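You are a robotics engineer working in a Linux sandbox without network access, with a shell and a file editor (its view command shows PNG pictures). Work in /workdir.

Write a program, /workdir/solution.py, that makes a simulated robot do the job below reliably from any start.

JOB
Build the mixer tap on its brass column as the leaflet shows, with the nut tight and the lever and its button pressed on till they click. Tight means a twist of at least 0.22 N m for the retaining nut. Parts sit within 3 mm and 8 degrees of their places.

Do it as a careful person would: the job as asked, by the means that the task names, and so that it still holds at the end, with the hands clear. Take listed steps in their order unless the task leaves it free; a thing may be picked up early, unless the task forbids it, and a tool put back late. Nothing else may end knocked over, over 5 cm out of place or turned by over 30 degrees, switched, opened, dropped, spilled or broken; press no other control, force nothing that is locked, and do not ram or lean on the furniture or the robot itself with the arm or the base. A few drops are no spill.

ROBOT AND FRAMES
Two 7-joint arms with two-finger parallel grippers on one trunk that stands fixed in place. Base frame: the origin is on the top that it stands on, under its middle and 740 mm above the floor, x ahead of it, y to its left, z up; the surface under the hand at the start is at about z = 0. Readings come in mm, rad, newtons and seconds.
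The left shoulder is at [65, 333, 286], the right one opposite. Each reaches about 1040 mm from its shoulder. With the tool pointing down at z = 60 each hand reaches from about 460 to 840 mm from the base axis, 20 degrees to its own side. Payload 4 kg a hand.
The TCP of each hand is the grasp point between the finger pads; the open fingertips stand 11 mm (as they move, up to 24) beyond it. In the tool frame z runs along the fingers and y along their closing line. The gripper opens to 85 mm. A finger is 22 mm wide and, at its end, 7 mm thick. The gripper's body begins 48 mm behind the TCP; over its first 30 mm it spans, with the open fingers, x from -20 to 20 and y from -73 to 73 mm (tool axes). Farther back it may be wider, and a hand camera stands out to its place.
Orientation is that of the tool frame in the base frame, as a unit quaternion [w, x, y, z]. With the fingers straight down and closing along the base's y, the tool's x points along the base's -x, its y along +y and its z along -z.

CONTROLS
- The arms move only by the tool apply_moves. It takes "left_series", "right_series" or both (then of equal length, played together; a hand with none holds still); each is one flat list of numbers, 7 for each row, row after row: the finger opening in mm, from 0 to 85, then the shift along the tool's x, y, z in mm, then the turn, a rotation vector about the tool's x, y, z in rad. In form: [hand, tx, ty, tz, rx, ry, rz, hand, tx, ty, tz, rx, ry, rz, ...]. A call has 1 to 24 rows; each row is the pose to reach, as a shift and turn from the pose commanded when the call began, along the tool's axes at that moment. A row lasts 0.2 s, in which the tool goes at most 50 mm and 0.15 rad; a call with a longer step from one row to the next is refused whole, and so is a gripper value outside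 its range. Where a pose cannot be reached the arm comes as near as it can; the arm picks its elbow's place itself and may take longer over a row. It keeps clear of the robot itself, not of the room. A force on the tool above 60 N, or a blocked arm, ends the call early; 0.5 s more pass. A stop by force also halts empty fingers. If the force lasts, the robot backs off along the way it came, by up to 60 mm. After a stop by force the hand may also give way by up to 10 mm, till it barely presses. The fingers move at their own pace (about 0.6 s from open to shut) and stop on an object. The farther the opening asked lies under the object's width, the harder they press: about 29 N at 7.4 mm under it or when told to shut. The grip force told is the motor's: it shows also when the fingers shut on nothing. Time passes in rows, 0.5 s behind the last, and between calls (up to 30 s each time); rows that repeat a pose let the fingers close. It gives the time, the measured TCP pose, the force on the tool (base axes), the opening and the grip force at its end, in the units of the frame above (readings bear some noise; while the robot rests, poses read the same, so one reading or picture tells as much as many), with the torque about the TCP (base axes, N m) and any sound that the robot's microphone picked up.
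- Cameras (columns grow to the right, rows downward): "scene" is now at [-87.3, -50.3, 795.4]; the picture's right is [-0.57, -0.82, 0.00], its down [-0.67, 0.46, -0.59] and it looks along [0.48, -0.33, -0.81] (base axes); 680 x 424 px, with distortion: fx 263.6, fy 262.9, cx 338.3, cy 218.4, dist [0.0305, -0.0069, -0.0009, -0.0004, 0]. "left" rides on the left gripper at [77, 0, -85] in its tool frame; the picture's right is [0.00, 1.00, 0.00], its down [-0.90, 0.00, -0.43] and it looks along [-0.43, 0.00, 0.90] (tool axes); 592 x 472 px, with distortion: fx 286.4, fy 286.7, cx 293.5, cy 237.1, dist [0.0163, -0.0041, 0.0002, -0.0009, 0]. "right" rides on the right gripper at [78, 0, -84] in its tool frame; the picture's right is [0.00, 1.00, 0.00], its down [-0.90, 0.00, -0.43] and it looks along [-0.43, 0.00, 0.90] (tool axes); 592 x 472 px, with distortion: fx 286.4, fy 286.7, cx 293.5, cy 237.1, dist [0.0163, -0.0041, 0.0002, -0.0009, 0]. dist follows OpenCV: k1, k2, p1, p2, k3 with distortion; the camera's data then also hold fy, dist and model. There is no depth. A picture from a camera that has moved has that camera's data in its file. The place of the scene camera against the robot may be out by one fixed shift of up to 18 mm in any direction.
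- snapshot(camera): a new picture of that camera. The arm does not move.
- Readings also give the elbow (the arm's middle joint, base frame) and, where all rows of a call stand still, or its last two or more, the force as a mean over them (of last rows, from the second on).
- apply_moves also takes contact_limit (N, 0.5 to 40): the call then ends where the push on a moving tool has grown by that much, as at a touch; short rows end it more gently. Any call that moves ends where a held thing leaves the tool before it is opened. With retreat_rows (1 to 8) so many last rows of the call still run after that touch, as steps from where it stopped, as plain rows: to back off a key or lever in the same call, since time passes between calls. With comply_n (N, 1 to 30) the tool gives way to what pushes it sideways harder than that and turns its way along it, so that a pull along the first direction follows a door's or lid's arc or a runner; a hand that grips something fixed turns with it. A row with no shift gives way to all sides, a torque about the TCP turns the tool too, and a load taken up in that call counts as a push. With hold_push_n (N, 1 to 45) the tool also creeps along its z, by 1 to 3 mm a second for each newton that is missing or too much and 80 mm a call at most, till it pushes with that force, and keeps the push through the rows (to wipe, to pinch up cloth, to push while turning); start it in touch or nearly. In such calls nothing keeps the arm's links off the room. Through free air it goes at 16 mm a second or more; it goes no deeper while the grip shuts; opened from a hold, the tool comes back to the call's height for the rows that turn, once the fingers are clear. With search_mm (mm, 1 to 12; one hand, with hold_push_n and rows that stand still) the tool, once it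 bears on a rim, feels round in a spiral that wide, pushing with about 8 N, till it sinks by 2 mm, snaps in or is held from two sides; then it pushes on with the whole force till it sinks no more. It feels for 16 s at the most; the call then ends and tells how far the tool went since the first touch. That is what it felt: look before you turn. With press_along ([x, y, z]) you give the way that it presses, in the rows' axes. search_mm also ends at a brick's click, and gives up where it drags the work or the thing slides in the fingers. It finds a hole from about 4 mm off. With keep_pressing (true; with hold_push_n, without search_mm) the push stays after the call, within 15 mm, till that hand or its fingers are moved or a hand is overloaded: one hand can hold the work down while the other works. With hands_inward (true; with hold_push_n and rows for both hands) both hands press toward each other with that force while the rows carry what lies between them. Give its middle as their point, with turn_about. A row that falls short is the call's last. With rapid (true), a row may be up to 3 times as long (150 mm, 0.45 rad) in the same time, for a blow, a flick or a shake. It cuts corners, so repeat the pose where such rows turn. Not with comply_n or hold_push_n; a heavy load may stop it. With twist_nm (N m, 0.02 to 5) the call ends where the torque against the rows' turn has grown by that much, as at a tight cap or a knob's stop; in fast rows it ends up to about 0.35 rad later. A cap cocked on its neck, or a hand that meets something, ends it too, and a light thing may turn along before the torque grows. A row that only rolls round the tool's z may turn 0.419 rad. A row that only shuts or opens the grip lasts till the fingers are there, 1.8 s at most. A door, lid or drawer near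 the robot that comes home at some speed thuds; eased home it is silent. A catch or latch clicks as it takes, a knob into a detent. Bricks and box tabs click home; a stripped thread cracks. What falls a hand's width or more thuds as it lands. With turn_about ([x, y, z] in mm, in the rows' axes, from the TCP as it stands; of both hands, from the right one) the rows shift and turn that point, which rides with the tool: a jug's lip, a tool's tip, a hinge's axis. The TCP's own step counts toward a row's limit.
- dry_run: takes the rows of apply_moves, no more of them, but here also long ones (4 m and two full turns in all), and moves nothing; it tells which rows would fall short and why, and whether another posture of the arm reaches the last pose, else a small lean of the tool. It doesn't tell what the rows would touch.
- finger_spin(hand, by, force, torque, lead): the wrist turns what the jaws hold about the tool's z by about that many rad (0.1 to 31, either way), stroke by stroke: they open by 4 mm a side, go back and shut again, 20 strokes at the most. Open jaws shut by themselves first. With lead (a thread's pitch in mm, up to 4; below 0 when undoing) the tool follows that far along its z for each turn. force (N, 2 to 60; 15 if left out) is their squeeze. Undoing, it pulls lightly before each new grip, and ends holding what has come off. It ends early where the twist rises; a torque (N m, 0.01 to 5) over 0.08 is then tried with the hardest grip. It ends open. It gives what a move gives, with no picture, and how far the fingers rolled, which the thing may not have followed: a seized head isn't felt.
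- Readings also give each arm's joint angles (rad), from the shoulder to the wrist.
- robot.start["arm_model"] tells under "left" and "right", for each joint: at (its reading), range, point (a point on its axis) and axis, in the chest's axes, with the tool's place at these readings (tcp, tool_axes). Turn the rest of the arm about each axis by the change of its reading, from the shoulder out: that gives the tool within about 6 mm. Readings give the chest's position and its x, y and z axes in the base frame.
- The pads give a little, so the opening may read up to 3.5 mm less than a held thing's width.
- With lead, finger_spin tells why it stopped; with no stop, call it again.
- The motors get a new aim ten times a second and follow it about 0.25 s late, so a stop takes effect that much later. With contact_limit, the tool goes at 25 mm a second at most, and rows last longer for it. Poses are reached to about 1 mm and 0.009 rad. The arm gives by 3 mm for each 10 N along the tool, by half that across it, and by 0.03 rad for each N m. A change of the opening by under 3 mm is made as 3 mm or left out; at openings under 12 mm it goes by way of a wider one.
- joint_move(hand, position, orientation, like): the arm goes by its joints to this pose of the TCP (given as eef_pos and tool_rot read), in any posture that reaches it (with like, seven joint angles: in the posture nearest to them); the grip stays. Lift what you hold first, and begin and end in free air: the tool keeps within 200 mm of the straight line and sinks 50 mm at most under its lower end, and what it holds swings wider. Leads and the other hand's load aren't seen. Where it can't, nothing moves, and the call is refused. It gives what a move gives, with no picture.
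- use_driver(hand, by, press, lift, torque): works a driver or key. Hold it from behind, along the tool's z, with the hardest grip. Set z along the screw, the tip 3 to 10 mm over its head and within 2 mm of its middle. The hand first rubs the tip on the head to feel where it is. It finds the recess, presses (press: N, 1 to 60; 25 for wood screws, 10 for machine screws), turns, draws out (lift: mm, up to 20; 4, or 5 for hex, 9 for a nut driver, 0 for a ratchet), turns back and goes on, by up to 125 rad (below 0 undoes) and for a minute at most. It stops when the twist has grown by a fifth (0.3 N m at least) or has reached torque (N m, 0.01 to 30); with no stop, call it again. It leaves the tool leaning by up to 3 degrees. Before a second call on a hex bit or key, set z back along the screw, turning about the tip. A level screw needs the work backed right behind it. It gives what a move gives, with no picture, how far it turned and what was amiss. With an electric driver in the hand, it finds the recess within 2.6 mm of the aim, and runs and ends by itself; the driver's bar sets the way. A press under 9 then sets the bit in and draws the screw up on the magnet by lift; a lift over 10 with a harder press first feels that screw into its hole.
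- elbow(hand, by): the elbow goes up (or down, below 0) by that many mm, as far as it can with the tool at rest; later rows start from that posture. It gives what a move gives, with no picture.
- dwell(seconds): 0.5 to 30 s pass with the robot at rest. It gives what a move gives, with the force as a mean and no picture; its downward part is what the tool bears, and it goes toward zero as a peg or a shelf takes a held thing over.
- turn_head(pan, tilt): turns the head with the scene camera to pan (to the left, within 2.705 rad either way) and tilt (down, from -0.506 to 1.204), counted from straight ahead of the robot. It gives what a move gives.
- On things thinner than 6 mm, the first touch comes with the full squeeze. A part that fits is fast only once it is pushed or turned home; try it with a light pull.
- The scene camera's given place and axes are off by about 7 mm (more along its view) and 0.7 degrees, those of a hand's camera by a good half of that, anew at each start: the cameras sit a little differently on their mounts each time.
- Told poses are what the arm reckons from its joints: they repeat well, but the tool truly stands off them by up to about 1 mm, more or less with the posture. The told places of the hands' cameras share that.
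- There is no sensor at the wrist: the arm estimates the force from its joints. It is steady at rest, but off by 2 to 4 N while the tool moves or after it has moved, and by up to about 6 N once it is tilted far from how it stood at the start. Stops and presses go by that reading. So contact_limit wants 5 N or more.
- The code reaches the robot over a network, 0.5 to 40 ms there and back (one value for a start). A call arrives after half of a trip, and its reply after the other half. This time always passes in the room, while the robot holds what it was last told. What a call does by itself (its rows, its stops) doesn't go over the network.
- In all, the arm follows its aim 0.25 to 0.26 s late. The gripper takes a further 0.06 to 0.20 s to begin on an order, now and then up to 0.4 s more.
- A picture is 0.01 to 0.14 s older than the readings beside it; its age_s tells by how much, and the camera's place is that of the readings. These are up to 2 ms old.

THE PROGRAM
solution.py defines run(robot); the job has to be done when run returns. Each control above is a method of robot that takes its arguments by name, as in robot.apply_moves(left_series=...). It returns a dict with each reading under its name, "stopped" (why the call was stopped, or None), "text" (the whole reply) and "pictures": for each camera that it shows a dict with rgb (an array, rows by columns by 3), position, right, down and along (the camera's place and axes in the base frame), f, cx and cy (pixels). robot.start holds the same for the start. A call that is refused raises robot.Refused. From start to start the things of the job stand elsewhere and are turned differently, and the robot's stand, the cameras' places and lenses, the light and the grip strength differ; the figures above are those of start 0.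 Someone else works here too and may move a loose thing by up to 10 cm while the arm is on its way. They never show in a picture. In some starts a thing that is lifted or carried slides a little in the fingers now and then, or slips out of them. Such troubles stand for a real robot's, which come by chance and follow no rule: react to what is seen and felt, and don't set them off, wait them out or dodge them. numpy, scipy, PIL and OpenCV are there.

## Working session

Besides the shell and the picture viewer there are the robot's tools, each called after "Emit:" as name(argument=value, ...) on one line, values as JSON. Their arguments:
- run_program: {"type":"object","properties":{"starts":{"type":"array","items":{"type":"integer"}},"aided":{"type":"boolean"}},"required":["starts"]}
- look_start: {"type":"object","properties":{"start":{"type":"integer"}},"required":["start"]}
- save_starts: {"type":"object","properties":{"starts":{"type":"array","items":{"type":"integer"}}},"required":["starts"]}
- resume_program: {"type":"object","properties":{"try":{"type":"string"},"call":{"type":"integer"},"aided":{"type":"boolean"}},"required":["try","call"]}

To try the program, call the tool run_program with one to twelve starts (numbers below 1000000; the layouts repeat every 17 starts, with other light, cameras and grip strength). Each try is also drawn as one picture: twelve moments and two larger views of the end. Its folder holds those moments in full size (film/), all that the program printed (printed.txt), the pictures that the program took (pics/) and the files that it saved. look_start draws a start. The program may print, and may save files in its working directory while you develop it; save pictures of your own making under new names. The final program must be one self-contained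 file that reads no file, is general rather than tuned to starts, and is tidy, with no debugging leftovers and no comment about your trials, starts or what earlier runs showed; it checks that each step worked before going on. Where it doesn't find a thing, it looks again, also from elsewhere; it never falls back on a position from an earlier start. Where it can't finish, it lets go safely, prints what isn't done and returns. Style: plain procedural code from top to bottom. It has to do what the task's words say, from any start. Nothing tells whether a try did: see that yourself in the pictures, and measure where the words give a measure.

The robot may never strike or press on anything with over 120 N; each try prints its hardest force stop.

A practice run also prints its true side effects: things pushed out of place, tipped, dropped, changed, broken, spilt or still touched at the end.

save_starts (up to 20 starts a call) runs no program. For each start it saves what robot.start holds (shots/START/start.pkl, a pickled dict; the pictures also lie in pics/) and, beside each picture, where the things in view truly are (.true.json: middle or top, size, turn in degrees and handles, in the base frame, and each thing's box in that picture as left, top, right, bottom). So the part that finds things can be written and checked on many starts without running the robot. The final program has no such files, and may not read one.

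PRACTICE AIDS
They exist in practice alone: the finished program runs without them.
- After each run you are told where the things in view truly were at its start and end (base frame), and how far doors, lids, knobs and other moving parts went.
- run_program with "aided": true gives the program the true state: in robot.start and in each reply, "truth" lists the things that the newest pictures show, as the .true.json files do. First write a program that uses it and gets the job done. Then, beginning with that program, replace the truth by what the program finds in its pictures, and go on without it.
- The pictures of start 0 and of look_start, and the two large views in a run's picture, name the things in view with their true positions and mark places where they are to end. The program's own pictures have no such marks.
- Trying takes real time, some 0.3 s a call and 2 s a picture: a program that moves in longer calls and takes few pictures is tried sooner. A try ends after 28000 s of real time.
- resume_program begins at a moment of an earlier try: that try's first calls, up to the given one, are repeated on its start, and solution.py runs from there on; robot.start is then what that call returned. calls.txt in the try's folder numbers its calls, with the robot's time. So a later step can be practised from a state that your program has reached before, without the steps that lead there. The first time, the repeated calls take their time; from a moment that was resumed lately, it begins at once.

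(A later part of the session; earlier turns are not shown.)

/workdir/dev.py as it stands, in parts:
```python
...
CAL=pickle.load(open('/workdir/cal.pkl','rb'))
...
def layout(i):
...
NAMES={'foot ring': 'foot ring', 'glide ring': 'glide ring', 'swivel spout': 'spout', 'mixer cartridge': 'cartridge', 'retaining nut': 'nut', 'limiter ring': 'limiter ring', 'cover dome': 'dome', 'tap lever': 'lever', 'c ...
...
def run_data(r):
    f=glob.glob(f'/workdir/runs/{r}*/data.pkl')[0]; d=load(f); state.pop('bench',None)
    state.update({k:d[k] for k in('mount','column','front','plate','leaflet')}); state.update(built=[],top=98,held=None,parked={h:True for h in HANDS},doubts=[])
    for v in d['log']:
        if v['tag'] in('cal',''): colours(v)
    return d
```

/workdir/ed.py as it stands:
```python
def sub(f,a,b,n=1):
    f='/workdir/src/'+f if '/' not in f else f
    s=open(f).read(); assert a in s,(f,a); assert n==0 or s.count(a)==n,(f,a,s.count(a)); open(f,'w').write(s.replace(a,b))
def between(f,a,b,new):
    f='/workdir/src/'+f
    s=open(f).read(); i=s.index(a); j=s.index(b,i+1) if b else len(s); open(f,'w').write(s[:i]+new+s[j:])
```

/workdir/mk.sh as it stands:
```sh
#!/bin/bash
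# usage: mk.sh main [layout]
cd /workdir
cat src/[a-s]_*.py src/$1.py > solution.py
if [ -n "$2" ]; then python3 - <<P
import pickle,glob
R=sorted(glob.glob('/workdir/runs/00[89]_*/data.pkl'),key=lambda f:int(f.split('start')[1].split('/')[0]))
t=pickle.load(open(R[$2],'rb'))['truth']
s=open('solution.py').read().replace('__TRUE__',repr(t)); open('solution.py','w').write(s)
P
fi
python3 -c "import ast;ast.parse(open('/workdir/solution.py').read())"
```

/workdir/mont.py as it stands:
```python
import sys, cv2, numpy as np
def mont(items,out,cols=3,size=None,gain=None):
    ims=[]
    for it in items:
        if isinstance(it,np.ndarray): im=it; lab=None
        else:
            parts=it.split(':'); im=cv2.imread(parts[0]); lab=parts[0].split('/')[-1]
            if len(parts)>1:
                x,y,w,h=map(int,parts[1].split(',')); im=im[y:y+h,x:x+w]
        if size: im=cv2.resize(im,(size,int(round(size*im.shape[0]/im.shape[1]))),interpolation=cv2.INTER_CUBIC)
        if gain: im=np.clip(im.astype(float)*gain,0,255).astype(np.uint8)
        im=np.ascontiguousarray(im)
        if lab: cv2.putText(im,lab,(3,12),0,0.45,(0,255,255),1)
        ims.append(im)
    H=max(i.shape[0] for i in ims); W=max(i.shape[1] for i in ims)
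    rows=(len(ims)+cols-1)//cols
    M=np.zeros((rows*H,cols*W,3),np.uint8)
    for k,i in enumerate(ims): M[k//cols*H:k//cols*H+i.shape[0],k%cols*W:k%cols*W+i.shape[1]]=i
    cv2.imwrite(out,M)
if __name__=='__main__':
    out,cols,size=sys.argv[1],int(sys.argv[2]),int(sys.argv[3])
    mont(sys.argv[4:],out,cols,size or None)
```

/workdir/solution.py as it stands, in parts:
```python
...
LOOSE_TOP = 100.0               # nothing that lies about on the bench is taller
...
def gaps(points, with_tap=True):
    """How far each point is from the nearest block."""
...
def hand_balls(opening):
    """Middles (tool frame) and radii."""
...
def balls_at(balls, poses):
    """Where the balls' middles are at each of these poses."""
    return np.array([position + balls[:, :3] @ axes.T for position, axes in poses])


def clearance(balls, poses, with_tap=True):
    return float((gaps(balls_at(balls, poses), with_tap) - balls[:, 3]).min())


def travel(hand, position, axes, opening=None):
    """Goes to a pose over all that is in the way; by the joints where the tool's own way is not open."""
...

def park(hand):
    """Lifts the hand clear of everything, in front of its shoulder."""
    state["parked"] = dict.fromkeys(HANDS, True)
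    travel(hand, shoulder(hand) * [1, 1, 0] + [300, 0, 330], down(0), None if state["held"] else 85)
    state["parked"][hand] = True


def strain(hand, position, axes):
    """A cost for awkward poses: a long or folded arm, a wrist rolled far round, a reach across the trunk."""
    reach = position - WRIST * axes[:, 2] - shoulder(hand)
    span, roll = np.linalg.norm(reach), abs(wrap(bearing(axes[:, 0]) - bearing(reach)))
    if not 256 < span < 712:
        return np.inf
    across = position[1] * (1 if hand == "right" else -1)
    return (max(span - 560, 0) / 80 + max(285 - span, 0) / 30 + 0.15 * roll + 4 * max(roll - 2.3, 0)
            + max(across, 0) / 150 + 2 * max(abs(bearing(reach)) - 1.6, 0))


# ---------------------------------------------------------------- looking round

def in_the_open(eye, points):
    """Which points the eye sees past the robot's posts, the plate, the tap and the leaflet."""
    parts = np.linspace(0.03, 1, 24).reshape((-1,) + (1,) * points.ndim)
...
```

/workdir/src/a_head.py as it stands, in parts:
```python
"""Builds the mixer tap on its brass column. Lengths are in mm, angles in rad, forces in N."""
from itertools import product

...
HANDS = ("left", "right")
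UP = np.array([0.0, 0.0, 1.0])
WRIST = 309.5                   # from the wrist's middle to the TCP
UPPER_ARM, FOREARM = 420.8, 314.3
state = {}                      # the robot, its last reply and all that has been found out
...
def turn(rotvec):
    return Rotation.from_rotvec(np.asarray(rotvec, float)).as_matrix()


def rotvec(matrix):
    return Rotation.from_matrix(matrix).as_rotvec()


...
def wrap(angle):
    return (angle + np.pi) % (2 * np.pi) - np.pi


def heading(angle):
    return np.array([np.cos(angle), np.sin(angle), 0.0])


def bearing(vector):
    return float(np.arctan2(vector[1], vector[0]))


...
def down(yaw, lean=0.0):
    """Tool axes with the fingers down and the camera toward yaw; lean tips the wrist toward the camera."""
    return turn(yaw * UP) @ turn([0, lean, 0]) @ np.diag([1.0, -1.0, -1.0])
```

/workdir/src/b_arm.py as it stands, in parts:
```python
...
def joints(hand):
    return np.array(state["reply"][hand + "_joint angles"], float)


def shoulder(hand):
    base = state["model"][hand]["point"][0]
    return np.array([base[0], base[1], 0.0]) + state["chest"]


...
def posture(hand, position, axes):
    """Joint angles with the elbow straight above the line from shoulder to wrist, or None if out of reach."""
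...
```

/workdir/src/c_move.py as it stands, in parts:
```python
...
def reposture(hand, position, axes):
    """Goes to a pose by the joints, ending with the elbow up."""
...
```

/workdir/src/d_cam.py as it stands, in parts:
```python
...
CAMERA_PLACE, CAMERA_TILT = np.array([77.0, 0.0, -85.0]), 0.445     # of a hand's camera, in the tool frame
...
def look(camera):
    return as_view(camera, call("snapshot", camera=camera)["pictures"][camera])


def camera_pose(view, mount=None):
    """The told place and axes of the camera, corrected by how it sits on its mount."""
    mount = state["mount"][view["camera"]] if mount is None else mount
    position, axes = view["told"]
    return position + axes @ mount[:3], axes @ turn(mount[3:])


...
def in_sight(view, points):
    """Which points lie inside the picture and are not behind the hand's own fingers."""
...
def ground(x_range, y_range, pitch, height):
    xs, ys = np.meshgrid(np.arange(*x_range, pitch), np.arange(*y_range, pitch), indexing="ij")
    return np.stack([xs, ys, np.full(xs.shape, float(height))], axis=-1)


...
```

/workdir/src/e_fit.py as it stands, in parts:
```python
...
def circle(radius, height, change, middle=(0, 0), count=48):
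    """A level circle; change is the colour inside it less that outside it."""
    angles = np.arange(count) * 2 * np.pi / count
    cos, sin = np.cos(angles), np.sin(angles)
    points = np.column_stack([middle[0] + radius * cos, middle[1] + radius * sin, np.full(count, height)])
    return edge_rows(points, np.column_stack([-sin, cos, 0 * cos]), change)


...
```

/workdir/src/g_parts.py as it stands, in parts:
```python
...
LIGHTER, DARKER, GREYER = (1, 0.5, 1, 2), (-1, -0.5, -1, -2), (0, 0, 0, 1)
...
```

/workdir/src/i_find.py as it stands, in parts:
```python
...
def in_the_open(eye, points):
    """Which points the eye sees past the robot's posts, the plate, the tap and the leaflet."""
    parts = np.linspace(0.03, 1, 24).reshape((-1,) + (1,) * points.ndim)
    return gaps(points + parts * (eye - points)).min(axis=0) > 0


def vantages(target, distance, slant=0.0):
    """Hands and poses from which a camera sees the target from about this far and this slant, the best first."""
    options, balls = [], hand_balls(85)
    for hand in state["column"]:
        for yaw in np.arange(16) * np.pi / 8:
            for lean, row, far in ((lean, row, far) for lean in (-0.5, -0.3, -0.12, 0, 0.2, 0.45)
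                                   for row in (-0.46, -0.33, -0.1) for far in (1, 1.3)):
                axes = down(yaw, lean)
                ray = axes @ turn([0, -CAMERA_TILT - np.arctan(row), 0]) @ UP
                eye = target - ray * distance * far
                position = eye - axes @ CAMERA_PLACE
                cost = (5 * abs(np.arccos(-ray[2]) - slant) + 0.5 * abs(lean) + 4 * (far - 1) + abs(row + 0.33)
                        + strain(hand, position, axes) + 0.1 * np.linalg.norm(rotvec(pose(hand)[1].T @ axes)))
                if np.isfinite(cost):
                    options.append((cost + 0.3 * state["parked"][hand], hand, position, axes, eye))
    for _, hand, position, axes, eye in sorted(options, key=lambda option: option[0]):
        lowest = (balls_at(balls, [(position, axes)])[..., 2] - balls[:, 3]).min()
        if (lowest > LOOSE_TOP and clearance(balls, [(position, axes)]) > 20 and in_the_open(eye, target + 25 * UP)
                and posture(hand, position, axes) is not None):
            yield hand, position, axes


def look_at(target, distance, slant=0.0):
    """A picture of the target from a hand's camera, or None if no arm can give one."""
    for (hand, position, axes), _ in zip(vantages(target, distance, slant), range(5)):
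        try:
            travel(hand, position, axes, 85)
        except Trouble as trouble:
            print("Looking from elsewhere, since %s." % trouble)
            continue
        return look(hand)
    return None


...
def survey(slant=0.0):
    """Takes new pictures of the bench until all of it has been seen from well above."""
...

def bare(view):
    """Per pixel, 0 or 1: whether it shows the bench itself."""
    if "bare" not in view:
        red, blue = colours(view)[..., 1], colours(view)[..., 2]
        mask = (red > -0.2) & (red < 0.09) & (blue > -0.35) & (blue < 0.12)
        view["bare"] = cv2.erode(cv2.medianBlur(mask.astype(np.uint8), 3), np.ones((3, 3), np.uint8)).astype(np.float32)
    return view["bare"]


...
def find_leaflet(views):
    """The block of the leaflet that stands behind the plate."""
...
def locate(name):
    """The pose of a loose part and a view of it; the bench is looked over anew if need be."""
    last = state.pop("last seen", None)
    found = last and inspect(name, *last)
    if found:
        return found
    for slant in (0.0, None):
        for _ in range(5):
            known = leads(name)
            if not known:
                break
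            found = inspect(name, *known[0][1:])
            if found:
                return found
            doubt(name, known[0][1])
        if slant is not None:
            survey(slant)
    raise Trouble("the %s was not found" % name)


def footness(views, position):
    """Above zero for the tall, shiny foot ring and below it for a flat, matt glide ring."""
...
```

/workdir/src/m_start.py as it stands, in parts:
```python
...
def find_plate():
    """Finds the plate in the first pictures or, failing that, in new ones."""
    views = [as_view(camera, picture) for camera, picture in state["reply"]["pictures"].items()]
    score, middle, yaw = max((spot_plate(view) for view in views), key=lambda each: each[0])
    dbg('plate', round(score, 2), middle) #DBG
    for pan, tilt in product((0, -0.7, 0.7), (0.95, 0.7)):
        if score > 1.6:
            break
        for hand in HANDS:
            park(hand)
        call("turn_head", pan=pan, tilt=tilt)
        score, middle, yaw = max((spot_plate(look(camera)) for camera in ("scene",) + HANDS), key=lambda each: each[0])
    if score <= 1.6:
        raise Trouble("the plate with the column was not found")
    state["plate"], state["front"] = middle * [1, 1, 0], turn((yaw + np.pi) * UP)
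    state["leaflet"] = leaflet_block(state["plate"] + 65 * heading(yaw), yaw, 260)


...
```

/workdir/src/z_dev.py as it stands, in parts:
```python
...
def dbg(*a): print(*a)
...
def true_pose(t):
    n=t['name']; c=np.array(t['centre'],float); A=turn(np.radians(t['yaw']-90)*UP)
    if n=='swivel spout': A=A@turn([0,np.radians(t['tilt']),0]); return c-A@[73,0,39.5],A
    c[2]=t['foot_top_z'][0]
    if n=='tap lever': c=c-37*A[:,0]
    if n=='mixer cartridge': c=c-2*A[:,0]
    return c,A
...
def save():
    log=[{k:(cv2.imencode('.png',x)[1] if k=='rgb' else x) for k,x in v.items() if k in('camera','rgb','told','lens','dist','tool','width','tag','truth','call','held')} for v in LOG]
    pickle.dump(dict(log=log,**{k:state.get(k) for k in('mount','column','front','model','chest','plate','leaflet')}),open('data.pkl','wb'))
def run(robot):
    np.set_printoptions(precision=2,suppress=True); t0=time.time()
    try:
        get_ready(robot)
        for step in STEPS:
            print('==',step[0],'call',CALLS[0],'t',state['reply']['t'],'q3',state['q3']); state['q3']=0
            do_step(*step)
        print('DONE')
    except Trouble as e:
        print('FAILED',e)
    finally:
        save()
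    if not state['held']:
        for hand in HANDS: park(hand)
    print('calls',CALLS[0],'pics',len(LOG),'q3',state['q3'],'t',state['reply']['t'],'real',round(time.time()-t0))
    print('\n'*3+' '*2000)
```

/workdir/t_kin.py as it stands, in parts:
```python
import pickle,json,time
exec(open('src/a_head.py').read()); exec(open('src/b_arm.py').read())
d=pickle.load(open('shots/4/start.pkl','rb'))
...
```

Emit:
run_program(starts=[12,4,5,7,9,16], aided=true)

```text
start 12: the program crashed; ended at 137 s after 102 calls; force stops 0; side effects: none; picture: runs/023_start12/film.png
truly, at the start (base frame, mm): foot ring middle [256.0, 257.0, 6.0], turned -141.0 degrees; glide ring middle [215.0, 409.0, 4.0], turned 38.0 degrees; swivel spout middle [237.0, 32.0, 28.0], turned -51.0 degrees; glide ring middle [176.0, -172.0, 4.0], turned 1.0 degrees; mixer cartridge middle [422.0, -273.0, 35.0], turned -109.0 degrees; limiter ring middle [146.0, 199.0, 5.0], turned 63.0 degrees; cover dome middle [378.0, -183.0, 22.0], turned 155.0 degrees; retaining nut middle [309.0, -475.0, 15.0], turned -6.0 degrees; tap lever middle [315.0, -301.0, 17.0], turned 29.0 degrees; cover button middle [142.0, -256.0, 8.0], turned -163.0 degrees; leaflet middle [608.0, -65.0, 133.0], turned -88.0 degrees; spout rest middle [395.0, 237.0, 23.0], turned 0.0 degrees
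truly, at the end (base frame, mm): foot ring middle [256.0, 257.0, 6.0], turned -141.0 degrees; glide ring middle [215.0, 409.0, 4.0], turned 38.0 degrees; swivel spout middle [237.0, 32.0, 28.0], turned -51.0 degrees; glide ring middle [176.0, -172.0, 4.0], turned 1.0 degrees; mixer cartridge middle [422.0, -273.0, 35.0], turned -109.0 degrees; limiter ring middle [146.0, 199.0, 5.0], turned 63.0 degrees; cover dome middle [378.0, -183.0, 22.0], turned 155.0 degrees; retaining nut middle [309.0, -475.0, 15.0], turned -6.0 degrees; tap lever middle [315.0, -301.0, 17.0], turned 29.0 degrees; cover button middle [142.0, -256.0, 8.0], turned -163.0 degrees; leaflet middle [608.0, -65.0, 133.0], turned -88.0 degrees
plate 2.96 [390. -30.  20.]
cal left 7 [384.6 -35.8   0. ] 0.96 [-1.5 -2.7 -6. ]
cal right 7 [385.6 -37.3   0. ] 0.95 [ 2.8 -1.3 -5. ]
joint move right [  55. -472.  316.]
== foot ring call 95 t 127.0 q3 1.63
 inspect foot ring [ 177. -172.    0.] ['0.67 [ 175. -173.]']
 plan left True 2.2 tilt 0.0 [ 0.  0. 21.]
 hover [-0.5 -1.2  0. ] 0.6
Traceback (most recent call last):
  File "solution.py", line 1513, in run
    do_step(*step)
    ~~~~~~~^^^^^^^
  File "solution.py", line 1401, in do_step
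    put_on(name, seat)
    ~~~~~~^^^^^^^^^^^^
  File "solution.py", line 1309, in put_on
    goal = pick_up(name, seats(name, depth), entry + 14)
  File "solution.py", line 1244, in pick_up
    take(name, hand, grip, come_to(name, hand, grip, lying, view))
                           ~~~~~~~^^^^^^^^^^^^^^^^^^^^^^^^^^^^^^^
  File "solution.py", line 1192, in come_to
    if name in ("foot ring", "glide ring") and (footness([view, hover], position) > 0) != (name == "foot ring"):
                                                ~~~~~~~~^^^^^^^^^^^^^^^^^^^^^^^^^
  File "solution.py", line 1031, in footness
    shine = sample(colours(views[0]), project(views[0], middle + circle(25.3, 9.3)[:, :3]))[:, 0].std()
                                                                 ~~~~~~^^^^^^^^^^^
TypeError: circle() missing 1 required positional argument: 'change'

start 4: the program crashed; ended at 157 s after 121 calls; force stops 0; side effects: none; picture: runs/023_start4/film.png
truly, at the start (base frame, mm): foot ring middle [225.0, -218.0, 6.0], turned 0.0 degrees; glide ring middle [203.0, 57.0, 4.0], turned 95.0 degrees; swivel spout middle [331.0, 266.0, 36.0], turned -109.0 degrees; glide ring middle [506.0, -309.0, 4.0], turned -163.0 degrees; mixer cartridge middle [205.0, -80.0, 35.0], turned 62.0 degrees; limiter ring middle [163.0, 129.0, 5.0], turned -20.0 degrees; cover dome middle [312.0, -168.0, 22.0], turned 91.0 degrees; retaining nut middle [269.0, -332.0, 15.0], turned 142.0 degrees; tap lever middle [447.0, -195.0, 17.0], turned 2.0 degrees; cover button middle [373.0, -264.0, 8.0], turned -27.0 degrees; leaflet middle [611.0, -11.0, 133.0], turned -87.0 degrees; spout rest middle [400.0, 225.0, 23.0], turned -4.0 degrees
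truly, at the end (base frame, mm): foot ring middle [225.0, -218.0, 6.0], turned 0.0 degrees; glide ring middle [203.0, 57.0, 4.0], turned 95.0 degrees; swivel spout middle [331.0, 266.0, 36.0], turned -109.0 degrees; glide ring middle [506.0, -309.0, 4.0], turned -163.0 degrees; mixer cartridge middle [205.0, -80.0, 35.0], turned 62.0 degrees; limiter ring middle [163.0, 129.0, 5.0], turned -20.0 degrees; cover dome middle [312.0, -168.0, 22.0], turned 91.0 degrees; retaining nut middle [269.0, -332.0, 15.0], turned 142.0 degrees; tap lever middle [447.0, -195.0, 17.0], turned 2.0 degrees; cover button middle [373.0, -264.0, 8.0], turned -27.0 degrees; leaflet middle [611.0, -11.0, 133.0], turned -87.0 degrees; spout rest middle [400.0, 225.0, 23.0], turned -4.0 degrees; filter cartridge middle [285.0, 535.0, 48.0], turned 25.0 degrees; filter cartridge middle [355.0, 605.0, 48.0], turned 50.0 degrees; filter cartridge middle [255.0, 625.0, 48.0], turned 0.0 degrees
plate 3.0 [385. -35.  20.]
cal left 7 [385.6 -34.7   0. ] 0.96 [-4.1 -0.5 -0.8]
cal right 7 [383.9 -33.8   0. ] 0.95 [ 0.7  1.  -5.6]
joint move right [  55. -469.  316.]
joint move right [-122. -104.  314.]
joint move right [ 360. -330.  330.]
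Looking from elsewhere, since the right arm found no way: it found no way there; nothing moved.
joint move right [ 360. -330.  330.]
Looking from elsewhere, since the right arm found no way: it found no way there; nothing moved.
joint move right [ 360. -330.  330.]
== foot ring call 111 t 147.3 q3 1.642
 inspect foot ring [ 505. -310.    0.] ['0.33 [ 506. -308.]']
 plan right True 0.3 tilt 0.0 [-0. -0. 21.]
 hover [1.4 0.9 0. ] 0.49
Traceback (most recent call last):
  File "solution.py", line 1513, in run
    do_step(*step)
    ~~~~~~~^^^^^^^
  File "solution.py", line 1401, in do_step
    put_on(name, seat)
    ~~~~~~^^^^^^^^^^^^
  File "solution.py", line 1309, in put_on
    goal = pick_up(name, seats(name, depth), entry + 14)
  File "solution.py", line 1244, in pick_up
    take(name, hand, grip, come_to(name, hand, grip, lying, view))
                           ~~~~~~~^^^^^^^^^^^^^^^^^^^^^^^^^^^^^^^
  File "solution.py", line 1192, in come_to
    if name in ("foot ring", "glide ring") and (footness([view, hover], position) > 0) != (name == "foot ring"):
                                                ~~~~~~~~^^^^^^^^^^^^^^^^^^^^^^^^^
  File "solution.py", line 1031, in footness
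    shine = sample(colours(views[0]), project(views[0], middle + circle(25.3, 9.3)[:, :3]))[:, 0].std()
                                                                 ~~~~~~^^^^^^^^^^^
TypeError: circle() missing 1 required positional argument: 'change'

start 5: the program crashed; ended at 103 s after 72 calls; force stops 0; side effects: none; picture: runs/023_start5/film.png
truly, at the start (base frame, mm): foot ring middle [218.0, -336.0, 6.0], turned 83.0 degrees; glide ring middle [371.0, -286.0, 4.0], turned -101.0 degrees; swivel spout middle [410.0, 0.0, 28.0], turned 65.0 degrees; glide ring middle [278.0, -631.0, 4.0], turned -133.0 degrees; mixer cartridge middle [371.0, -653.0, 35.0], turned 37.0 degrees; limiter ring middle [142.0, -203.0, 5.0], turned -24.0 degrees; cover dome middle [268.0, -444.0, 22.0], turned -18.0 degrees; retaining nut middle [327.0, -795.0, 15.0], turned -130.0 degrees; tap lever middle [262.0, -543.0, 17.0], turned -100.0 degrees; cover button middle [421.0, -548.0, 8.0], turned -85.0 degrees; spout rest middle [425.0, -119.0, 23.0], turned -6.0 degrees; filter cartridge middle [285.0, 135.0, 48.0], turned 25.0 degrees; filter cartridge middle [355.0, 205.0, 48.0], turned 50.0 degrees
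truly, at the end (base frame, mm): foot ring middle [218.0, -336.0, 6.0], turned 83.0 degrees; glide ring middle [371.0, -286.0, 4.0], turned -101.0 degrees; swivel spout middle [410.0, 0.0, 28.0], turned 65.0 degrees; glide ring middle [278.0, -631.0, 4.0], turned -133.0 degrees; mixer cartridge middle [371.0, -653.0, 35.0], turned 37.0 degrees; limiter ring middle [142.0, -203.0, 5.0], turned -24.0 degrees; cover dome middle [268.0, -444.0, 22.0], turned -18.0 degrees; tap lever middle [262.0, -543.0, 17.0], turned -100.0 degrees; cover button middle [421.0, -548.0, 8.0], turned -85.0 degrees; filter housing middle [395.0, 397.0, 93.0], turned -90.0 degrees; stained cartridge middle [395.0, 397.0, 82.0], turned -10.0 degrees; filter housing middle [395.0, 492.0, 93.0], turned -90.0 degrees; stained cartridge middle [395.0, 492.0, 82.0], turned -10.0 degrees; filter cartridge middle [355.0, 205.0, 48.0], turned 50.0 degrees; filter cartridge middle [255.0, 225.0, 48.0], turned 0.0 degrees; filter housing middle [395.0, 587.0, 93.0], turned -90.0 degrees
plate 2.99 [ 385. -435.   20.]
cal right 7 [ 384.5 -436.     0. ] 0.93 [-1.1  3.1 -0.6]
== foot ring call 61 t 82.5 q3 2.449
 inspect foot ring [ 277. -634.    0.] ['0.38 [ 277. -632.]']
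 plan right True 0.0 tilt 0.0 [-0.  0. 21.]
right hand would fall short: row 2, 3, 4 (row 2: joint 1 at its end (1 is at the shoulder); short by 27.0 mm and 0.07 rad; another posture of the arm reaches the last pose)
joint move right [ 277. -632.   96.]
 hover [ 0.6 -1.9  0. ] 0.53
Traceback (most recent call last):
  File "solution.py", line 1513, in run
    do_step(*step)
    ~~~~~~~^^^^^^^
  File "solution.py", line 1401, in do_step
    put_on(name, seat)
    ~~~~~~^^^^^^^^^^^^
  File "solution.py", line 1309, in put_on
    goal = pick_up(name, seats(name, depth), entry + 14)
  File "solution.py", line 1244, in pick_up
    take(name, hand, grip, come_to(name, hand, grip, lying, view))
                           ~~~~~~~^^^^^^^^^^^^^^^^^^^^^^^^^^^^^^^
  File "solution.py", line 1192, in come_to
    if name in ("foot ring", "glide ring") and (footness([view, hover], position) > 0) != (name == "foot ring"):
                                                ~~~~~~~~^^^^^^^^^^^^^^^^^^^^^^^^^
  File "solution.py", line 1031, in footness
    shine = sample(colours(views[0]), project(views[0], middle + circle(25.3, 9.3)[:, :3]))[:, 0].std()
                                                                 ~~~~~~^^^^^^^^^^^
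TypeError: circle() missing 1 required positional argument: 'change'

start 7: the program crashed; ended at 144 s after 106 calls; force stops 0; side effects: none; picture: runs/023_start7/film.png
truly, at the start (base frame, mm): foot ring middle [228.0, 183.0, 6.0], turned -109.0 degrees; glide ring middle [206.0, 65.0, 4.0], turned 84.0 degrees; swivel spout middle [240.0, 280.0, 28.0], turned 86.0 degrees; glide ring middle [229.0, -123.0, 4.0], turned -126.0 degrees; mixer cartridge middle [129.0, 56.0, 35.0], turned -99.0 degrees; limiter ring middle [237.0, 404.0, 5.0], turned -110.0 degrees; cover dome middle [355.0, -82.0, 22.0], turned -103.0 degrees; retaining nut middle [301.0, -366.0, 15.0], turned 119.0 degrees; tap lever middle [437.0, -124.0, 17.0], turned -171.0 degrees; cover button middle [60.0, -176.0, 8.0], turned -67.0 degrees; leaflet middle [559.0, 177.0, 133.0], turned -86.0 degrees; spout rest middle [395.0, 337.0, 23.0], turned 0.0 degrees; filter cartridge middle [355.0, 705.0, 48.0], turned 50.0 degrees
truly, at the end (base frame, mm): foot ring middle [228.0, 183.0, 6.0], turned -109.0 degrees; glide ring middle [206.0, 65.0, 4.0], turned 84.0 degrees; swivel spout middle [240.0, 280.0, 28.0], turned 86.0 degrees; glide ring middle [229.0, -123.0, 4.0], turned -126.0 degrees; mixer cartridge middle [129.0, 56.0, 35.0], turned -99.0 degrees; limiter ring middle [237.0, 404.0, 5.0], turned -110.0 degrees; cover dome middle [355.0, -82.0, 22.0], turned -103.0 degrees; retaining nut middle [301.0, -366.0, 15.0], turned 119.0 degrees; tap lever middle [437.0, -124.0, 17.0], turned -171.0 degrees; cover button middle [60.0, -176.0, 8.0], turned -67.0 degrees; spout rest middle [395.0, 337.0, 23.0], turned 0.0 degrees; leaflet middle [559.0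, 177.0, 133.0], turned -86.0 degrees
plate 1.86 [412.5  42.5  20. ]
cal left 7 [385.1  65.5   0. ] 0.94 [ 2.4 -2.6  7. ]
cal right 7 [384.1  64.4   0. ] 0.95 [ 3.5 -0.3  5.8]
== foot ring call 95 t 125.9 q3 1.246
 inspect foot ring [209.  66.   0.] ['0.84 [228. 184.]', '0.47 [206.  66.]']
 inspect foot ring [228. 184.   0.] ['0.38 [228. 184.]']
 plan left True 1.7 tilt 0.2 [ 1. -0. 23.]
 hover [-0.   0.6  0. ] 0.92
Traceback (most recent call last):
  File "solution.py", line 1513, in run
    do_step(*step)
    ~~~~~~~^^^^^^^
  File "solution.py", line 1401, in do_step
    put_on(name, seat)
    ~~~~~~^^^^^^^^^^^^
  File "solution.py", line 1309, in put_on
    goal = pick_up(name, seats(name, depth), entry + 14)
  File "solution.py", line 1244, in pick_up
    take(name, hand, grip, come_to(name, hand, grip, lying, view))
                           ~~~~~~~^^^^^^^^^^^^^^^^^^^^^^^^^^^^^^^
  File "solution.py", line 1192, in come_to
    if name in ("foot ring", "glide ring") and (footness([view, hover], position) > 0) != (name == "foot ring"):
                                                ~~~~~~~~^^^^^^^^^^^^^^^^^^^^^^^^^
  File "solution.py", line 1031, in footness
    shine = sample(colours(views[0]), project(views[0], middle + circle(25.3, 9.3)[:, :3]))[:, 0].std()
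                                                                 ~~~~~~^^^^^^^^^^^
TypeError: circle() missing 1 required positional argument: 'change'

start 9: the program crashed; ended at 97 s after 70 calls; force stops 0; side effects: none; picture: runs/023_start9/film.png
truly, at the start (base frame, mm): foot ring middle [211.0, -261.0, 6.0], turned -144.0 degrees; glide ring middle [222.0, -537.0, 4.0], turned 21.0 degrees; swivel spout middle [447.0, -168.0, 28.0], turned -149.0 degrees; glide ring middle [375.0, -824.0, 4.0], turned -58.0 degrees; mixer cartridge middle [134.0, -834.0, 35.0], turned -145.0 degrees; limiter ring middle [466.0, -405.0, 5.0], turned 113.0 degrees; cover dome middle [378.0, -938.0, 22.0], turned 25.0 degrees; retaining nut middle [180.0, -740.0, 15.0], turned -9.0 degrees; tap lever middle [426.0, -744.0, 17.0], turned -94.0 degrees; cover button middle [479.0, -636.0, 8.0], turned -105.0 degrees; filter cartridge middle [355.0, 105.0, 48.0], turned 50.0 degrees; filter cartridge middle [285.0, 35.0, 48.0], turned 25.0 degrees; filter housing middle [395.0, 297.0, 93.0], turned -90.0 degrees; stained cartridge middle [395.0, 297.0, 82.0], turned -10.0 degrees; filter cartridge middle [255.0, 125.0, 48.0], turned 0.0 degrees; spout rest middle [385.0, -239.0, 23.0], turned 4.0 degrees
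truly, at the end (base frame, mm): foot ring middle [211.0, -261.0, 6.0], turned -144.0 degrees; glide ring middle [222.0, -537.0, 4.0], turned 21.0 degrees; swivel spout middle [447.0, -168.0, 28.0], turned -149.0 degrees; glide ring middle [375.0, -824.0, 4.0], turned -58.0 degrees; mixer cartridge middle [134.0, -834.0, 35.0], turned -145.0 degrees; limiter ring middle [466.0, -405.0, 5.0], turned 113.0 degrees; cover dome middle [378.0, -938.0, 22.0], turned 25.0 degrees; retaining nut middle [180.0, -740.0, 15.0], turned -9.0 degrees; tap lever middle [426.0, -744.0, 17.0], turned -94.0 degrees; spout rest middle [385.0, -239.0, 23.0], turned 4.0 degrees; filter housing middle [395.0, 297.0, 93.0], turned -90.0 degrees; filter housing middle [395.0, 392.0, 93.0], turned -90.0 degrees; stained cartridge middle [395.0, 297.0, 82.0], turned -10.0 degrees; stained cartridge middle [395.0, 392.0, 82.0], turned -10.0 degrees; filter housing middle [395.0, 487.0, 93.0], turned -90.0 degrees; filter cartridge middle [285.0, 35.0, 48.0], turned 25.0 degrees
plate 3.0 [ 387.5 -530.    20. ]
cal right 7 [ 387.1 -534.8    0. ] 0.89 [-3.6  2.   8.3]
joint move right [166. -24. 316.]
== foot ring call 63 t 86.5 q3 0.997
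 inspect foot ring [ 215. -262.    0.] ['0.54 [ 214. -261.]']
 plan right True 3.2 tilt 0.4 [ 2.  1. 24.]
 hover [-0.2  1.   0. ] 0.7
Traceback (most recent call last):
  File "solution.py", line 1513, in run
    do_step(*step)
    ~~~~~~~^^^^^^^
  File "solution.py", line 1401, in do_step
    put_on(name, seat)
    ~~~~~~^^^^^^^^^^^^
  File "solution.py", line 1309, in put_on
    goal = pick_up(name, seats(name, depth), entry + 14)
  File "solution.py", line 1244, in pick_up
    take(name, hand, grip, come_to(name, hand, grip, lying, view))
                           ~~~~~~~^^^^^^^^^^^^^^^^^^^^^^^^^^^^^^^
  File "solution.py", line 1192, in come_to
    if name in ("foot ring", "glide ring") and (footness([view, hover], position) > 0) != (name == "foot ring"):
                                                ~~~~~~~~^^^^^^^^^^^^^^^^^^^^^^^^^
  File "solution.py", line 1031, in footness
    shine = sample(colours(views[0]), project(views[0], middle + circle(25.3, 9.3)[:, :3]))[:, 0].std()
                                                                 ~~~~~~^^^^^^^^^^^
TypeError: circle() missing 1 required positional argument: 'change'

start 16: the program crashed; ended at 136 s after 100 calls; force stops 0; side effects: none; picture: runs/023_start16/film.png
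truly, at the start (base frame, mm): foot ring middle [192.0, 22.0, 6.0], turned -68.0 degrees; glide ring middle [283.0, 143.0, 4.0], turned 138.0 degrees; swivel spout middle [271.0, 356.0, 28.0], turned 36.0 degrees; glide ring middle [209.0, -134.0, 4.0], turned -163.0 degrees; mixer cartridge middle [184.0, -416.0, 35.0], turned -22.0 degrees; limiter ring middle [108.0, 224.0, 5.0], turned 101.0 degrees; cover dome middle [181.0, -254.0, 22.0], turned 172.0 degrees; retaining nut middle [359.0, -276.0, 15.0], turned 85.0 degrees; tap lever middle [409.0, -388.0, 17.0], turned -128.0 degrees; cover button middle [291.0, -171.0, 8.0], turned -61.0 degrees; leaflet middle [623.0, -39.0, 133.0], turned -90.0 degrees; spout rest middle [395.0, 238.0, 23.0], turned 0.0 degrees
truly, at the end (base frame, mm): foot ring middle [192.0, 22.0, 6.0], turned -68.0 degrees; glide ring middle [283.0, 143.0, 4.0], turned 138.0 degrees; swivel spout middle [271.0, 356.0, 28.0], turned 36.0 degrees; glide ring middle [209.0, -134.0, 4.0], turned -163.0 degrees; mixer cartridge middle [184.0, -416.0, 35.0], turned -22.0 degrees; limiter ring middle [108.0, 224.0, 5.0], turned 101.0 degrees; cover dome middle [181.0, -254.0, 22.0], turned 172.0 degrees; retaining nut middle [359.0, -276.0, 15.0], turned 85.0 degrees; tap lever middle [409.0, -388.0, 17.0], turned -128.0 degrees; cover button middle [291.0, -171.0, 8.0], turned -61.0 degrees; spout rest middle [395.0, 238.0, 23.0], turned 0.0 degrees; filter cartridge middle [285.0, 535.0, 48.0], turned 25.0 degrees; filter cartridge middle [355.0, 605.0, 48.0], turned 50.0 degrees; leaflet middle [623.0, -39.0, 133.0], turned -90.0 degrees
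plate 3.0 [385.  -32.5  20. ]
cal left 7 [384.1 -34.4   0. ] 0.95 [ 1.1  0.7 -0.9]
cal right 7 [383.8 -36.8   0. ] 0.95 [  1.1   1.5 -10.5]
== foot ring call 91 t 121.6 q3 1.0
 inspect foot ring [192.  21.  -0.] ['0.83 [192.  22.]', '0.64 [280. 142.]']
 plan right True 0.3 tilt 0.0 [-0. -0. 21.]
 hover [-0.  -2.2  0. ] 0.95
Traceback (most recent call last):
  File "solution.py", line 1513, in run
    do_step(*step)
    ~~~~~~~^^^^^^^
  File "solution.py", line 1401, in do_step
    put_on(name, seat)
    ~~~~~~^^^^^^^^^^^^
  File "solution.py", line 1309, in put_on
    goal = pick_up(name, seats(name, depth), entry + 14)
  File "solution.py", line 1244, in pick_up
    take(name, hand, grip, come_to(name, hand, grip, lying, view))
                           ~~~~~~~^^^^^^^^^^^^^^^^^^^^^^^^^^^^^^^
  File "solution.py", line 1192, in come_to
    if name in ("foot ring", "glide ring") and (footness([view, hover], position) > 0) != (name == "foot ring"):
                                                ~~~~~~~~^^^^^^^^^^^^^^^^^^^^^^^^^
  File "solution.py", line 1031, in footness
    shine = sample(colours(views[0]), project(views[0], middle + circle(25.3, 9.3)[:, :3]))[:, 0].std()
                                                                 ~~~~~~^^^^^^^^^^^
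TypeError: circle() missing 1 required positional argument: 'change'
```

```bash
cd /workdir && python3 - <<'P'
from ed import *
sub('i_find.py','circle(25.3, 9.3)[:, :3]','circle(25.3, 9.3, LIGHTER)[:, :3]')
between('h_room.py','def park(',None,'''def park(hand):
    """Lifts the hand clear of everything, in front of its shoulder, with the elbow up."""
    state["parked"] = dict.fromkeys(HANDS, True)
    tool = (shoulder(hand) * [1, 1, 0] + [330, 0, 330], down(0))
    travel(hand, *tool, None if state["held"] else 85)
    if abs(joints(hand)[2]) > 0.8:
        dbg('untwist', hand, np.round(joints(hand), 1)) #DBG
        reposture(hand, *tool)
    state["parked"][hand] = True


def strain(hand, position, axes):
    """A cost for awkward poses: an arm that is long, folded or upright, a wrist rolled far, a reach across or back."""
    reach = position - WRIST * axes[:, 2] - shoulder(hand)
    span, roll = np.linalg.norm(reach), abs(wrap(bearing(axes[:, 0]) - bearing(reach)))
    if not 256 < span < 712:
        return np.inf
    upper_arm = np.arccos(reach[2] / span) - np.arccos((UPPER_ARM ** 2 + span ** 2 - FOREARM ** 2) / (2 * UPPER_ARM * span))
    across = position[1] * (1 if hand == "right" else -1)
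    return (max(span - 560, 0) / 80 + max(285 - span, 0) / 30 + 15 * max(0.1 - upper_arm, 0) + 0.15 * roll
            + 4 * max(roll - 2.3, 0) + max(across, 0) / 150 + 5 * max(abs(bearing(reach)) - 1.45, 0))
''')
sub('i_find.py','''    for (hand, position, axes), _ in zip(vantages(target, distance, slant), range(5)):
        try:
''','''    for (hand, position, axes), _ in zip(vantages(target, distance, slant), range(5)):
        try:
            if abs(joints(hand)[2]) > 1.3:
                park(hand)
''')
sub('m_start.py','score > 1.6','score > 2.3'); sub('m_start.py','score <= 1.6','score <= 2.3')
sub('z_dev.py','''        print('FAILED',e)
    finally:
        save()
    if not state['held']:
        for hand in HANDS: park(hand)
''','''        print('FAILED',e)
    except Exception:
        import traceback; print('CRASH',traceback.format_exc()[-900:])
    finally:
        save()
    try:
        if not state['held']:
            for hand in HANDS: park(hand)
    except Trouble as e: print('FAILED park',e)
''')
sub('z_dev.py',"print('\\n'*3+' '*2000)","print('\\n'*2100+'.')")
P
cat > t_survey.py <<'P'
exec(open('dev.py').read())
import copy
for i in map(int,sys.argv[1:]):
    d=layout(i); state['column']={h:c for h,c in state['column'].items() if np.hypot(*(c-shoulder(h))[:2])<620}
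    base=[v for v in d['log'] if v['tag']=='cal'][0]; cur={h:(shoulder(h)*[1,1,0]+[330,0,330],down(0)) for h in HANDS}; out=[]
    pose=lambda h:cur[h]
    def look_at(target,distance,slant=0):
        for hand,p,A in vantages(target,distance,slant):
            cur[hand]=(p,A); q=posture(hand,p,A); out.append(f"{hand[0]}{p.round().astype(int)}q{q[0]:.1f},{q[1]:.1f}")
            C=A@turn([0,-CAMERA_TILT,0])@np.array([[0,-1,0],[1,0,0],[0,0,1.]])
            return dict(camera=hand,rgb=base['rgb'],told=(p+A@CAMERA_PLACE,C),lens=base['lens'],dist=base['dist'],tool=(p,A),width=85)
    t0=time.time(); survey(); sl=[]
    for name,ts in d['truth'].items():
        if name in NAMES:
            for t in ts:
                p=true_pose(t)[0]; s=[np.degrees(np.arctan2(np.hypot(*(camera_pose(v)[0]-p)[:2]),camera_pose(v)[0][2])) for v in state['views'] if in_sight(v,p+circle(40,10,LIGHTER)[:,:3]).all() and in_the_open(camera_pose(v)[0],p+UP*22)]
                if min(s,default=99)>40: sl.append((name,round(min(s,default=99))))
    print(i,' '.join(out),sl,f"{time.time()-t0:.0f}s")
P
python3 t_survey.py 0 1 4 6 7 9 11 14; python3 - <<'P'
exec(open('/workdir/dev.py').read())
d=run_data('022'); print(footness([d['log'][28],d['log'][29]],np.array([256,257,0.])))
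P
```

```text
0 r[ 355 -789  316]q-1.0,0.5 r[  55 -789  316]q-1.5,0.3 r[ 394 -475  316]q-0.3,0.1 r[  49 -550  247]q-1.5,0.2 r[341 -89 316]q0.8,0.1 r[  92 -140  294]q1.0,0.0 r[190  92 316]q1.2,0.2 [] 0s
1 r[ 400 -301  316]q0.2,0.1 l[  46 -205  271]q1.5,0.3 l[355  10 316]q0.8,0.2 l[  89 -110  300]q1.3,0.4 r[ 89 100 300]q1.3,0.3 l[424 326 316]q0.1,0.2 l[160 548 325]q-1.3,0.2 l[355 610 316]q-0.8,0.2 l[ 69 650 316]q-1.4,0.1 [] 1s
4 r[ 400 -451  316]q-0.2,0.1 r[ 153 -485  271]q-0.6,0.0 l[ 166 -156  316]q1.4,0.4 r[ 42 117 271]q1.4,0.6 l[424 294 316]q0.0,0.2 r[220  81 316]q1.2,0.2 r[ 63 212 300]q1.4,0.4 l[299 490 300]q-0.4,0.1 l[ 63 588 300]q-1.4,0.1 [('retaining nut', 99)] 1s
6 r[ 424 -355  316]q0.0,0.2 r[ 309 -412  290]q-0.1,0.1 l[ -20 -253  290]q1.7,0.5 r[ 385 -159  316]q0.4,0.2 l[149 -39 300]q1.1,0.2 l[394 215 316]q0.2,0.1 l[123  66 271]q0.9,0.2 l[ 53 499 302]q-1.4,0.0 l[349 525 325]q-0.6,0.1 l[110 648 314]q-1.3,0.1 [] 1s
7 r[ 400 -321  316]q0.1,0.1 r[ 194 -415  252]q-0.3,0.1 l[163 -19 325]q1.3,0.1 r[111  95 290]q1.2,0.4 l[400 399 316]q-0.3,0.1 l[145 650 316]q-1.4,0.1 [] 1s
9 r[ 366 -904  294]q-1.1,0.5 r[ 160 -862  316]q-1.4,0.5 r[ 346 -657  316]q-0.8,0.2 r[  14 -686  316]q-1.6,0.1 r[ 424 -324  316]q-0.1,0.2 r[ 160 -133  325]q1.3,0.1 r[355 -71 316]q0.7,0.1 r[ 98 -56 294]q1.0,0.1 [('cover button', 99)] 0s
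11 r[ 424 -357  316]q0.0,0.2 r[ 309 -414  290]q-0.1,0.1 r[ 194 -416  252]q-0.3,0.1 l[316 -27 316]q0.9,0.2 l[  59 -131  300]q1.4,0.3 r[ 74 124 316]q1.5,0.4 l[400 398 316]q-0.3,0.1 l[145 650 316]q-1.4,0.1 [] 1s
14 r[ 366 -935  294]q-1.1,0.6 r[ 160 -893  316]q-1.4,0.6 r[ 376 -688  316]q-0.8,0.3 r[  14 -717  316]q-1.6,0.2 r[ 190 -519  325]q-1.2,0.1 r[ 400 -203  316]q0.4,0.2 r[ 107 -140  247]q1.1,0.1 r[249 -21 316]q0.9,0.2 r[-159  -27  314]q2.3,0.2 [('foot ring', 60)] 1s
 footness 11.27 -0.035 0.547
4.003743648529053
```

```bash
cd /workdir && python3 - <<'P'
from ed import *
between('i_find.py','def vantages(','def bare(','''def good_for_looking(hand, tool):
    balls = hand_balls(85)
    return (strain(hand, *tool) < 6 and (balls_at(balls, [tool])[..., 2] - balls[:, 3]).min() > LOOSE_TOP
            and clearance(balls, [tool]) > 20 and posture(hand, *tool) is not None)


def vantages(target, distance, slant):
    """Hands and poses from which a camera sees the target from about this far and this slant, the best first."""
    options = []
    for hand, yaw, lean, row, far in product(state["column"], np.arange(16) * np.pi / 8, (-0.5, -0.3, -0.12, 0, 0.2, 0.45),
                                             (-0.46, -0.33, -0.1), (1, 1.3)):
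        axes = down(yaw, lean)
        ray = axes @ turn([0, -CAMERA_TILT - np.arctan(row), 0]) @ UP
        eye = target - ray * distance * far
        tool = (eye - axes @ CAMERA_PLACE, axes)
        cost = (6 * abs(np.arccos(-ray[2]) - slant) + 0.5 * abs(lean) + 4 * (far - 1) + abs(row + 0.33) + strain(hand, *tool)
                + 0.1 * np.linalg.norm(rotvec(pose(hand)[1].T @ axes)) + 0.3 * state["parked"][hand])
        options.append((cost, hand, tool, eye))
    return ((hand, tool) for _, hand, tool, eye in sorted(options, key=lambda option: option[0])
            if good_for_looking(hand, tool) and in_the_open(eye, target + 25 * UP))


def look_from(hand, tool):
    """A picture from this pose, or None if the arm cannot get there."""
    try:
        if abs(joints(hand)[2]) > 1.3:
            park(hand)
        travel(hand, *tool, 85)
    except Trouble as trouble:
        print("Looking from elsewhere, since %s." % trouble)
        return None
    return look(hand)


def look_at(target, distance, slant=0.0):
    """A picture of the target from a hand's camera, or None if no arm can give one."""
    for hand, tool in islice(vantages(target, distance, slant), 5):
        view = look_from(hand, tool)
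        if view:
            return view
    return None


def bench_area():
    return (-80, state["plate"][0] + 240), (state["plate"][1] - 580, state["plate"][1] + 600)


def survey(height):
    """Takes new pictures with the hands at this height, till all of the bench has been seen from well above."""
    points = ground(*bench_area(), 30, 10).reshape(-1, 3)
    points = points[gaps(points) > 15]
    options = []
    for hand, azimuth, radius, roll, lean in product(state["column"], np.linspace(-1.4, 1.4, 9), (220, 320, 420),
                                                     (-2.1, -1, 0, 1, 2.1), (-0.3, 0, 0.3)):
        tool = (shoulder(hand) * [1, 1, 0] + radius * heading(azimuth) + height * UP, down(azimuth + roll, lean))
        if strain(hand, *tool) < 1.5 and good_for_looking(hand, tool):
            eye = tool[0] + tool[1] @ CAMERA_PLACE
            up, aside, along = ((points - eye) @ tool[1] @ turn([0, -CAMERA_TILT, 0])).T
            framed = (np.abs(aside) < along - 50) & (up < 0.8 * along - 50) & (up > 50 - 0.15 * along)
            steep = np.clip(2.2 - 1.6 * np.linalg.norm((points - eye)[:, :2], axis=1) / eye[2], 0, 1)
            options.append((hand, azimuth, tool, framed * steep * in_the_open(eye, points)))
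    seen, chosen = np.zeros(len(points)), []
    while options:
        best = max(options, key=lambda option: np.maximum(option[3] - seen, 0).sum())
        if np.maximum(best[3] - seen, 0).sum() < 5:
            break
        seen = np.maximum(seen, best[3])
        chosen.append(best)
    views = [look_from(hand, tool) for hand, _, tool, _ in sorted(chosen, key=lambda option: option[:2])]
    state["views"], state["doubts"] = [view for view in views if view], []


''')
sub('a_head.py','import product','import islice, product')
sub('i_find.py','for slant in (0.0, None):','for height in (300, None):')
sub('i_find.py','''        if slant is not None:
            survey(slant)''','''        if height:
            survey(height)''')
sub('m_start.py','survey()','survey(320)')
s=open('t_survey.py').read()
s=s.replace('''    def look_at(target,distance,slant=0):
        for hand,p,A in vantages(target,distance,slant):''','''    def look_from(hand,tool):
        for p,A in [tool]:''').replace('survey()','survey(320)').replace('''q{q[0]:.1f},{q[1]:.1f}''','')
open('t_survey.py','w').write(s)
P
(python3 t_survey.py 0 1 2 3 4 5 6 7 8 > /tmp/a & python3 t_survey.py 9 10 11 12 13 14 15 16 > /tmp/b; wait); cat /tmp/a /tmp/b | sed 's/  */ /g'
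```

```text
0 r[ 131 -744 320] r[ 114 -645 320] r[ 269 -694 320] r[ 381 -600 320] r[ 381 -600 320] r[269 34 320] r[269 34 320] r[219 -52 320] r[114 -15 320] [] 2s
1 l[132 -84 320] l[305 124 320] l[455 474 320] l[305 536 320] l[115 645 320] l[115 645 320] r[ 380 -330 320] r[ 361 -220 320] r[269 34 320] r[132 84 320] [] 3s
2 l[114 15 320] l[131 -84 320] l[361 220 320] l[380 330 320] l[114 645 320] r[ 169 -521 320] r[ 305 -536 320] r[ 305 -536 320] r[ 381 -600 320] r[381 -59 320] r[131 84 320] [] 4s
3 r[ 131 -744 320] r[ 131 -744 320] r[ 131 -744 320] r[ 114 -645 320] r[ 269 -694 320] r[ 381 -601 320] r[ 455 -186 320] r[219 -53 320] r[269 34 320] r[ 170 -139 320] [] 2s
4 l[131 -84 320] l[269 -34 320] l[454 474 320] l[305 536 320] l[ 97 547 320] r[ 305 -536 320] r[ 228 -472 320] r[ 360 -440 320] r[269 35 320] r[131 84 320] [] 4s
5 r[ 131 -744 320] r[ 131 -744 320] r[ 114 -646 320] r[ 131 -744 320] r[ 269 -695 320] r[ 381 -601 320] r[ 381 -601 320] r[ 305 -124 320] r[269 34 320] r[ 169 -139 320] r[131 84 320] [] 2s
6 l[114 15 320] l[131 -84 320] l[454 474 320] l[305 536 320] l[114 645 320] r[ 267 -405 320] r[ 380 -330 320] r[ 360 -220 320] r[269 34 320] r[269 34 320] r[131 84 320] [] 4s
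7 l[131 -84 320] l[131 -84 320] l[269 -34 320] l[360 440 320] l[454 474 320] l[305 536 320] l[114 645 320] r[ 267 -406 320] r[ 380 -330 320] r[ 380 -330 320] r[131 84 320] [] 4s
8 r[ 131 -744 320] r[ 131 -744 320] r[ 97 -547 320] r[ 131 -744 320] r[ 269 -694 320] r[ 381 -601 320] r[ 381 -601 320] r[ 305 -124 320] r[269 34 320] r[269 34 320] r[ 169 -139 320] [] 3s
9 r[ 114 -645 320] r[ 131 -744 320] r[ 131 -744 320] r[ 97 -547 320] r[ 269 -694 320] r[ 269 -694 320] r[ 269 -694 320] r[ 361 -220 320] r[ 455 -186 320] r[ 305 -124 320] r[219 -53 320] r[131 84 320] [('cover button', 99)] 2s
10 r[ 131 -744 320] r[ 114 -645 320] r[ 269 -694 320] r[ 381 -601 320] r[ 381 -601 320] r[381 -59 320] r[269 34 320] r[269 34 320] r[219 -52 320] r[114 -15 320] [] 2s
11 l[114 15 320] l[131 -84 320] l[454 474 320] l[305 536 320] l[114 645 320] r[ 360 -440 320] r[ 267 -405 320] r[ 380 -330 320] r[269 34 320] r[269 34 320] r[131 84 320] [] 4s
12 l[131 -84 320] l[269 -35 320] l[455 474 320] l[305 536 320] l[ 97 546 320] r[ 305 -536 320] r[ 228 -472 320] r[ 361 -440 320] r[269 34 320] r[131 84 320] [] 4s
13 r[ 131 -744 320] r[ 114 -645 320] r[ 131 -744 320] r[ 269 -694 320] r[ 269 -694 320] r[ 381 -600 320] r[ 305 -124 320] r[269 34 320] r[ 169 -139 320] r[131 84 320] [('tap lever', 99)] 2s
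14 r[ 131 -744 320] r[ 114 -645 320] r[ 131 -744 320] r[ 97 -547 320] r[ 269 -694 320] r[ 269 -694 320] r[ 269 -694 320] r[ 360 -440 320] r[ 305 -124 320] r[381 -60 320] r[219 -53 320] r[131 84 320] [] 2s
15 r[ 131 -744 320] r[ 114 -645 320] r[ 131 -744 320] r[ 114 -645 320] r[ 381 -601 320] r[381 -59 320] r[269 34 320] r[269 34 320] r[ 169 -139 320] r[131 84 320] [] 2s
16 l[131 -84 320] l[269 -35 320] l[454 474 320] l[305 536 320] l[ 97 547 320] r[ 305 -536 320] r[ 228 -472 320] r[ 360 -440 320] r[269 34 320] r[131 84 320] [] 4s
```

```bash
cd /workdir && python3 - <<'P'
from ed import *
sub('i_find.py','.sum() < 5:','.sum() < 8:')
sub('m_start.py','''    survey(320)
''','''    state["leaflet"] = find_leaflet(views)
    survey(320)
''')
P
python3 - <<'P'
exec(open('/workdir/dev.py').read())
out=''
for i in range(17):
    d=layout(i)
    views=[v for v in d['log'] if v['tag'] in('cal',) and v['camera'] in CAL[i]]
    L=find_leaflet(views); t=d['truth']['leaflet'][0]
    foot=L[0]-L[1]@[40,0,150]; tf=np.array(t['centre'])*[1,1,0]-96.5*heading(np.radians(t['yaw']+90))
    out+=f"{i}:{(foot-tf)[:2].round()} {np.degrees(bearing(L[1][:,0]))-t['yaw']-90:.0f} "
print(out)
P
./mk.sh z_dev
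```

```text
0:[ 0. -3.] 0 1:[-0. -2.] 1 2:[ 1. 46.] 0 3:[ 1. -4.] 1 4:[1. 4.] -0 5:[-0.  3.] 1 6:[ 1. -2.] 1 7:[ 0. -3.] 0 8:[ -1. -10.] 2 9:[-2. -0.] -0 10:[ 1. -8.] 1 11:[-1. 12.] -1 12:[0. 3.] -1 13:[  0. -56.] -1 14:[ 1. -3.] 1 15:[-1.  4.] 1 16:[ 1. -2.] 0 
```

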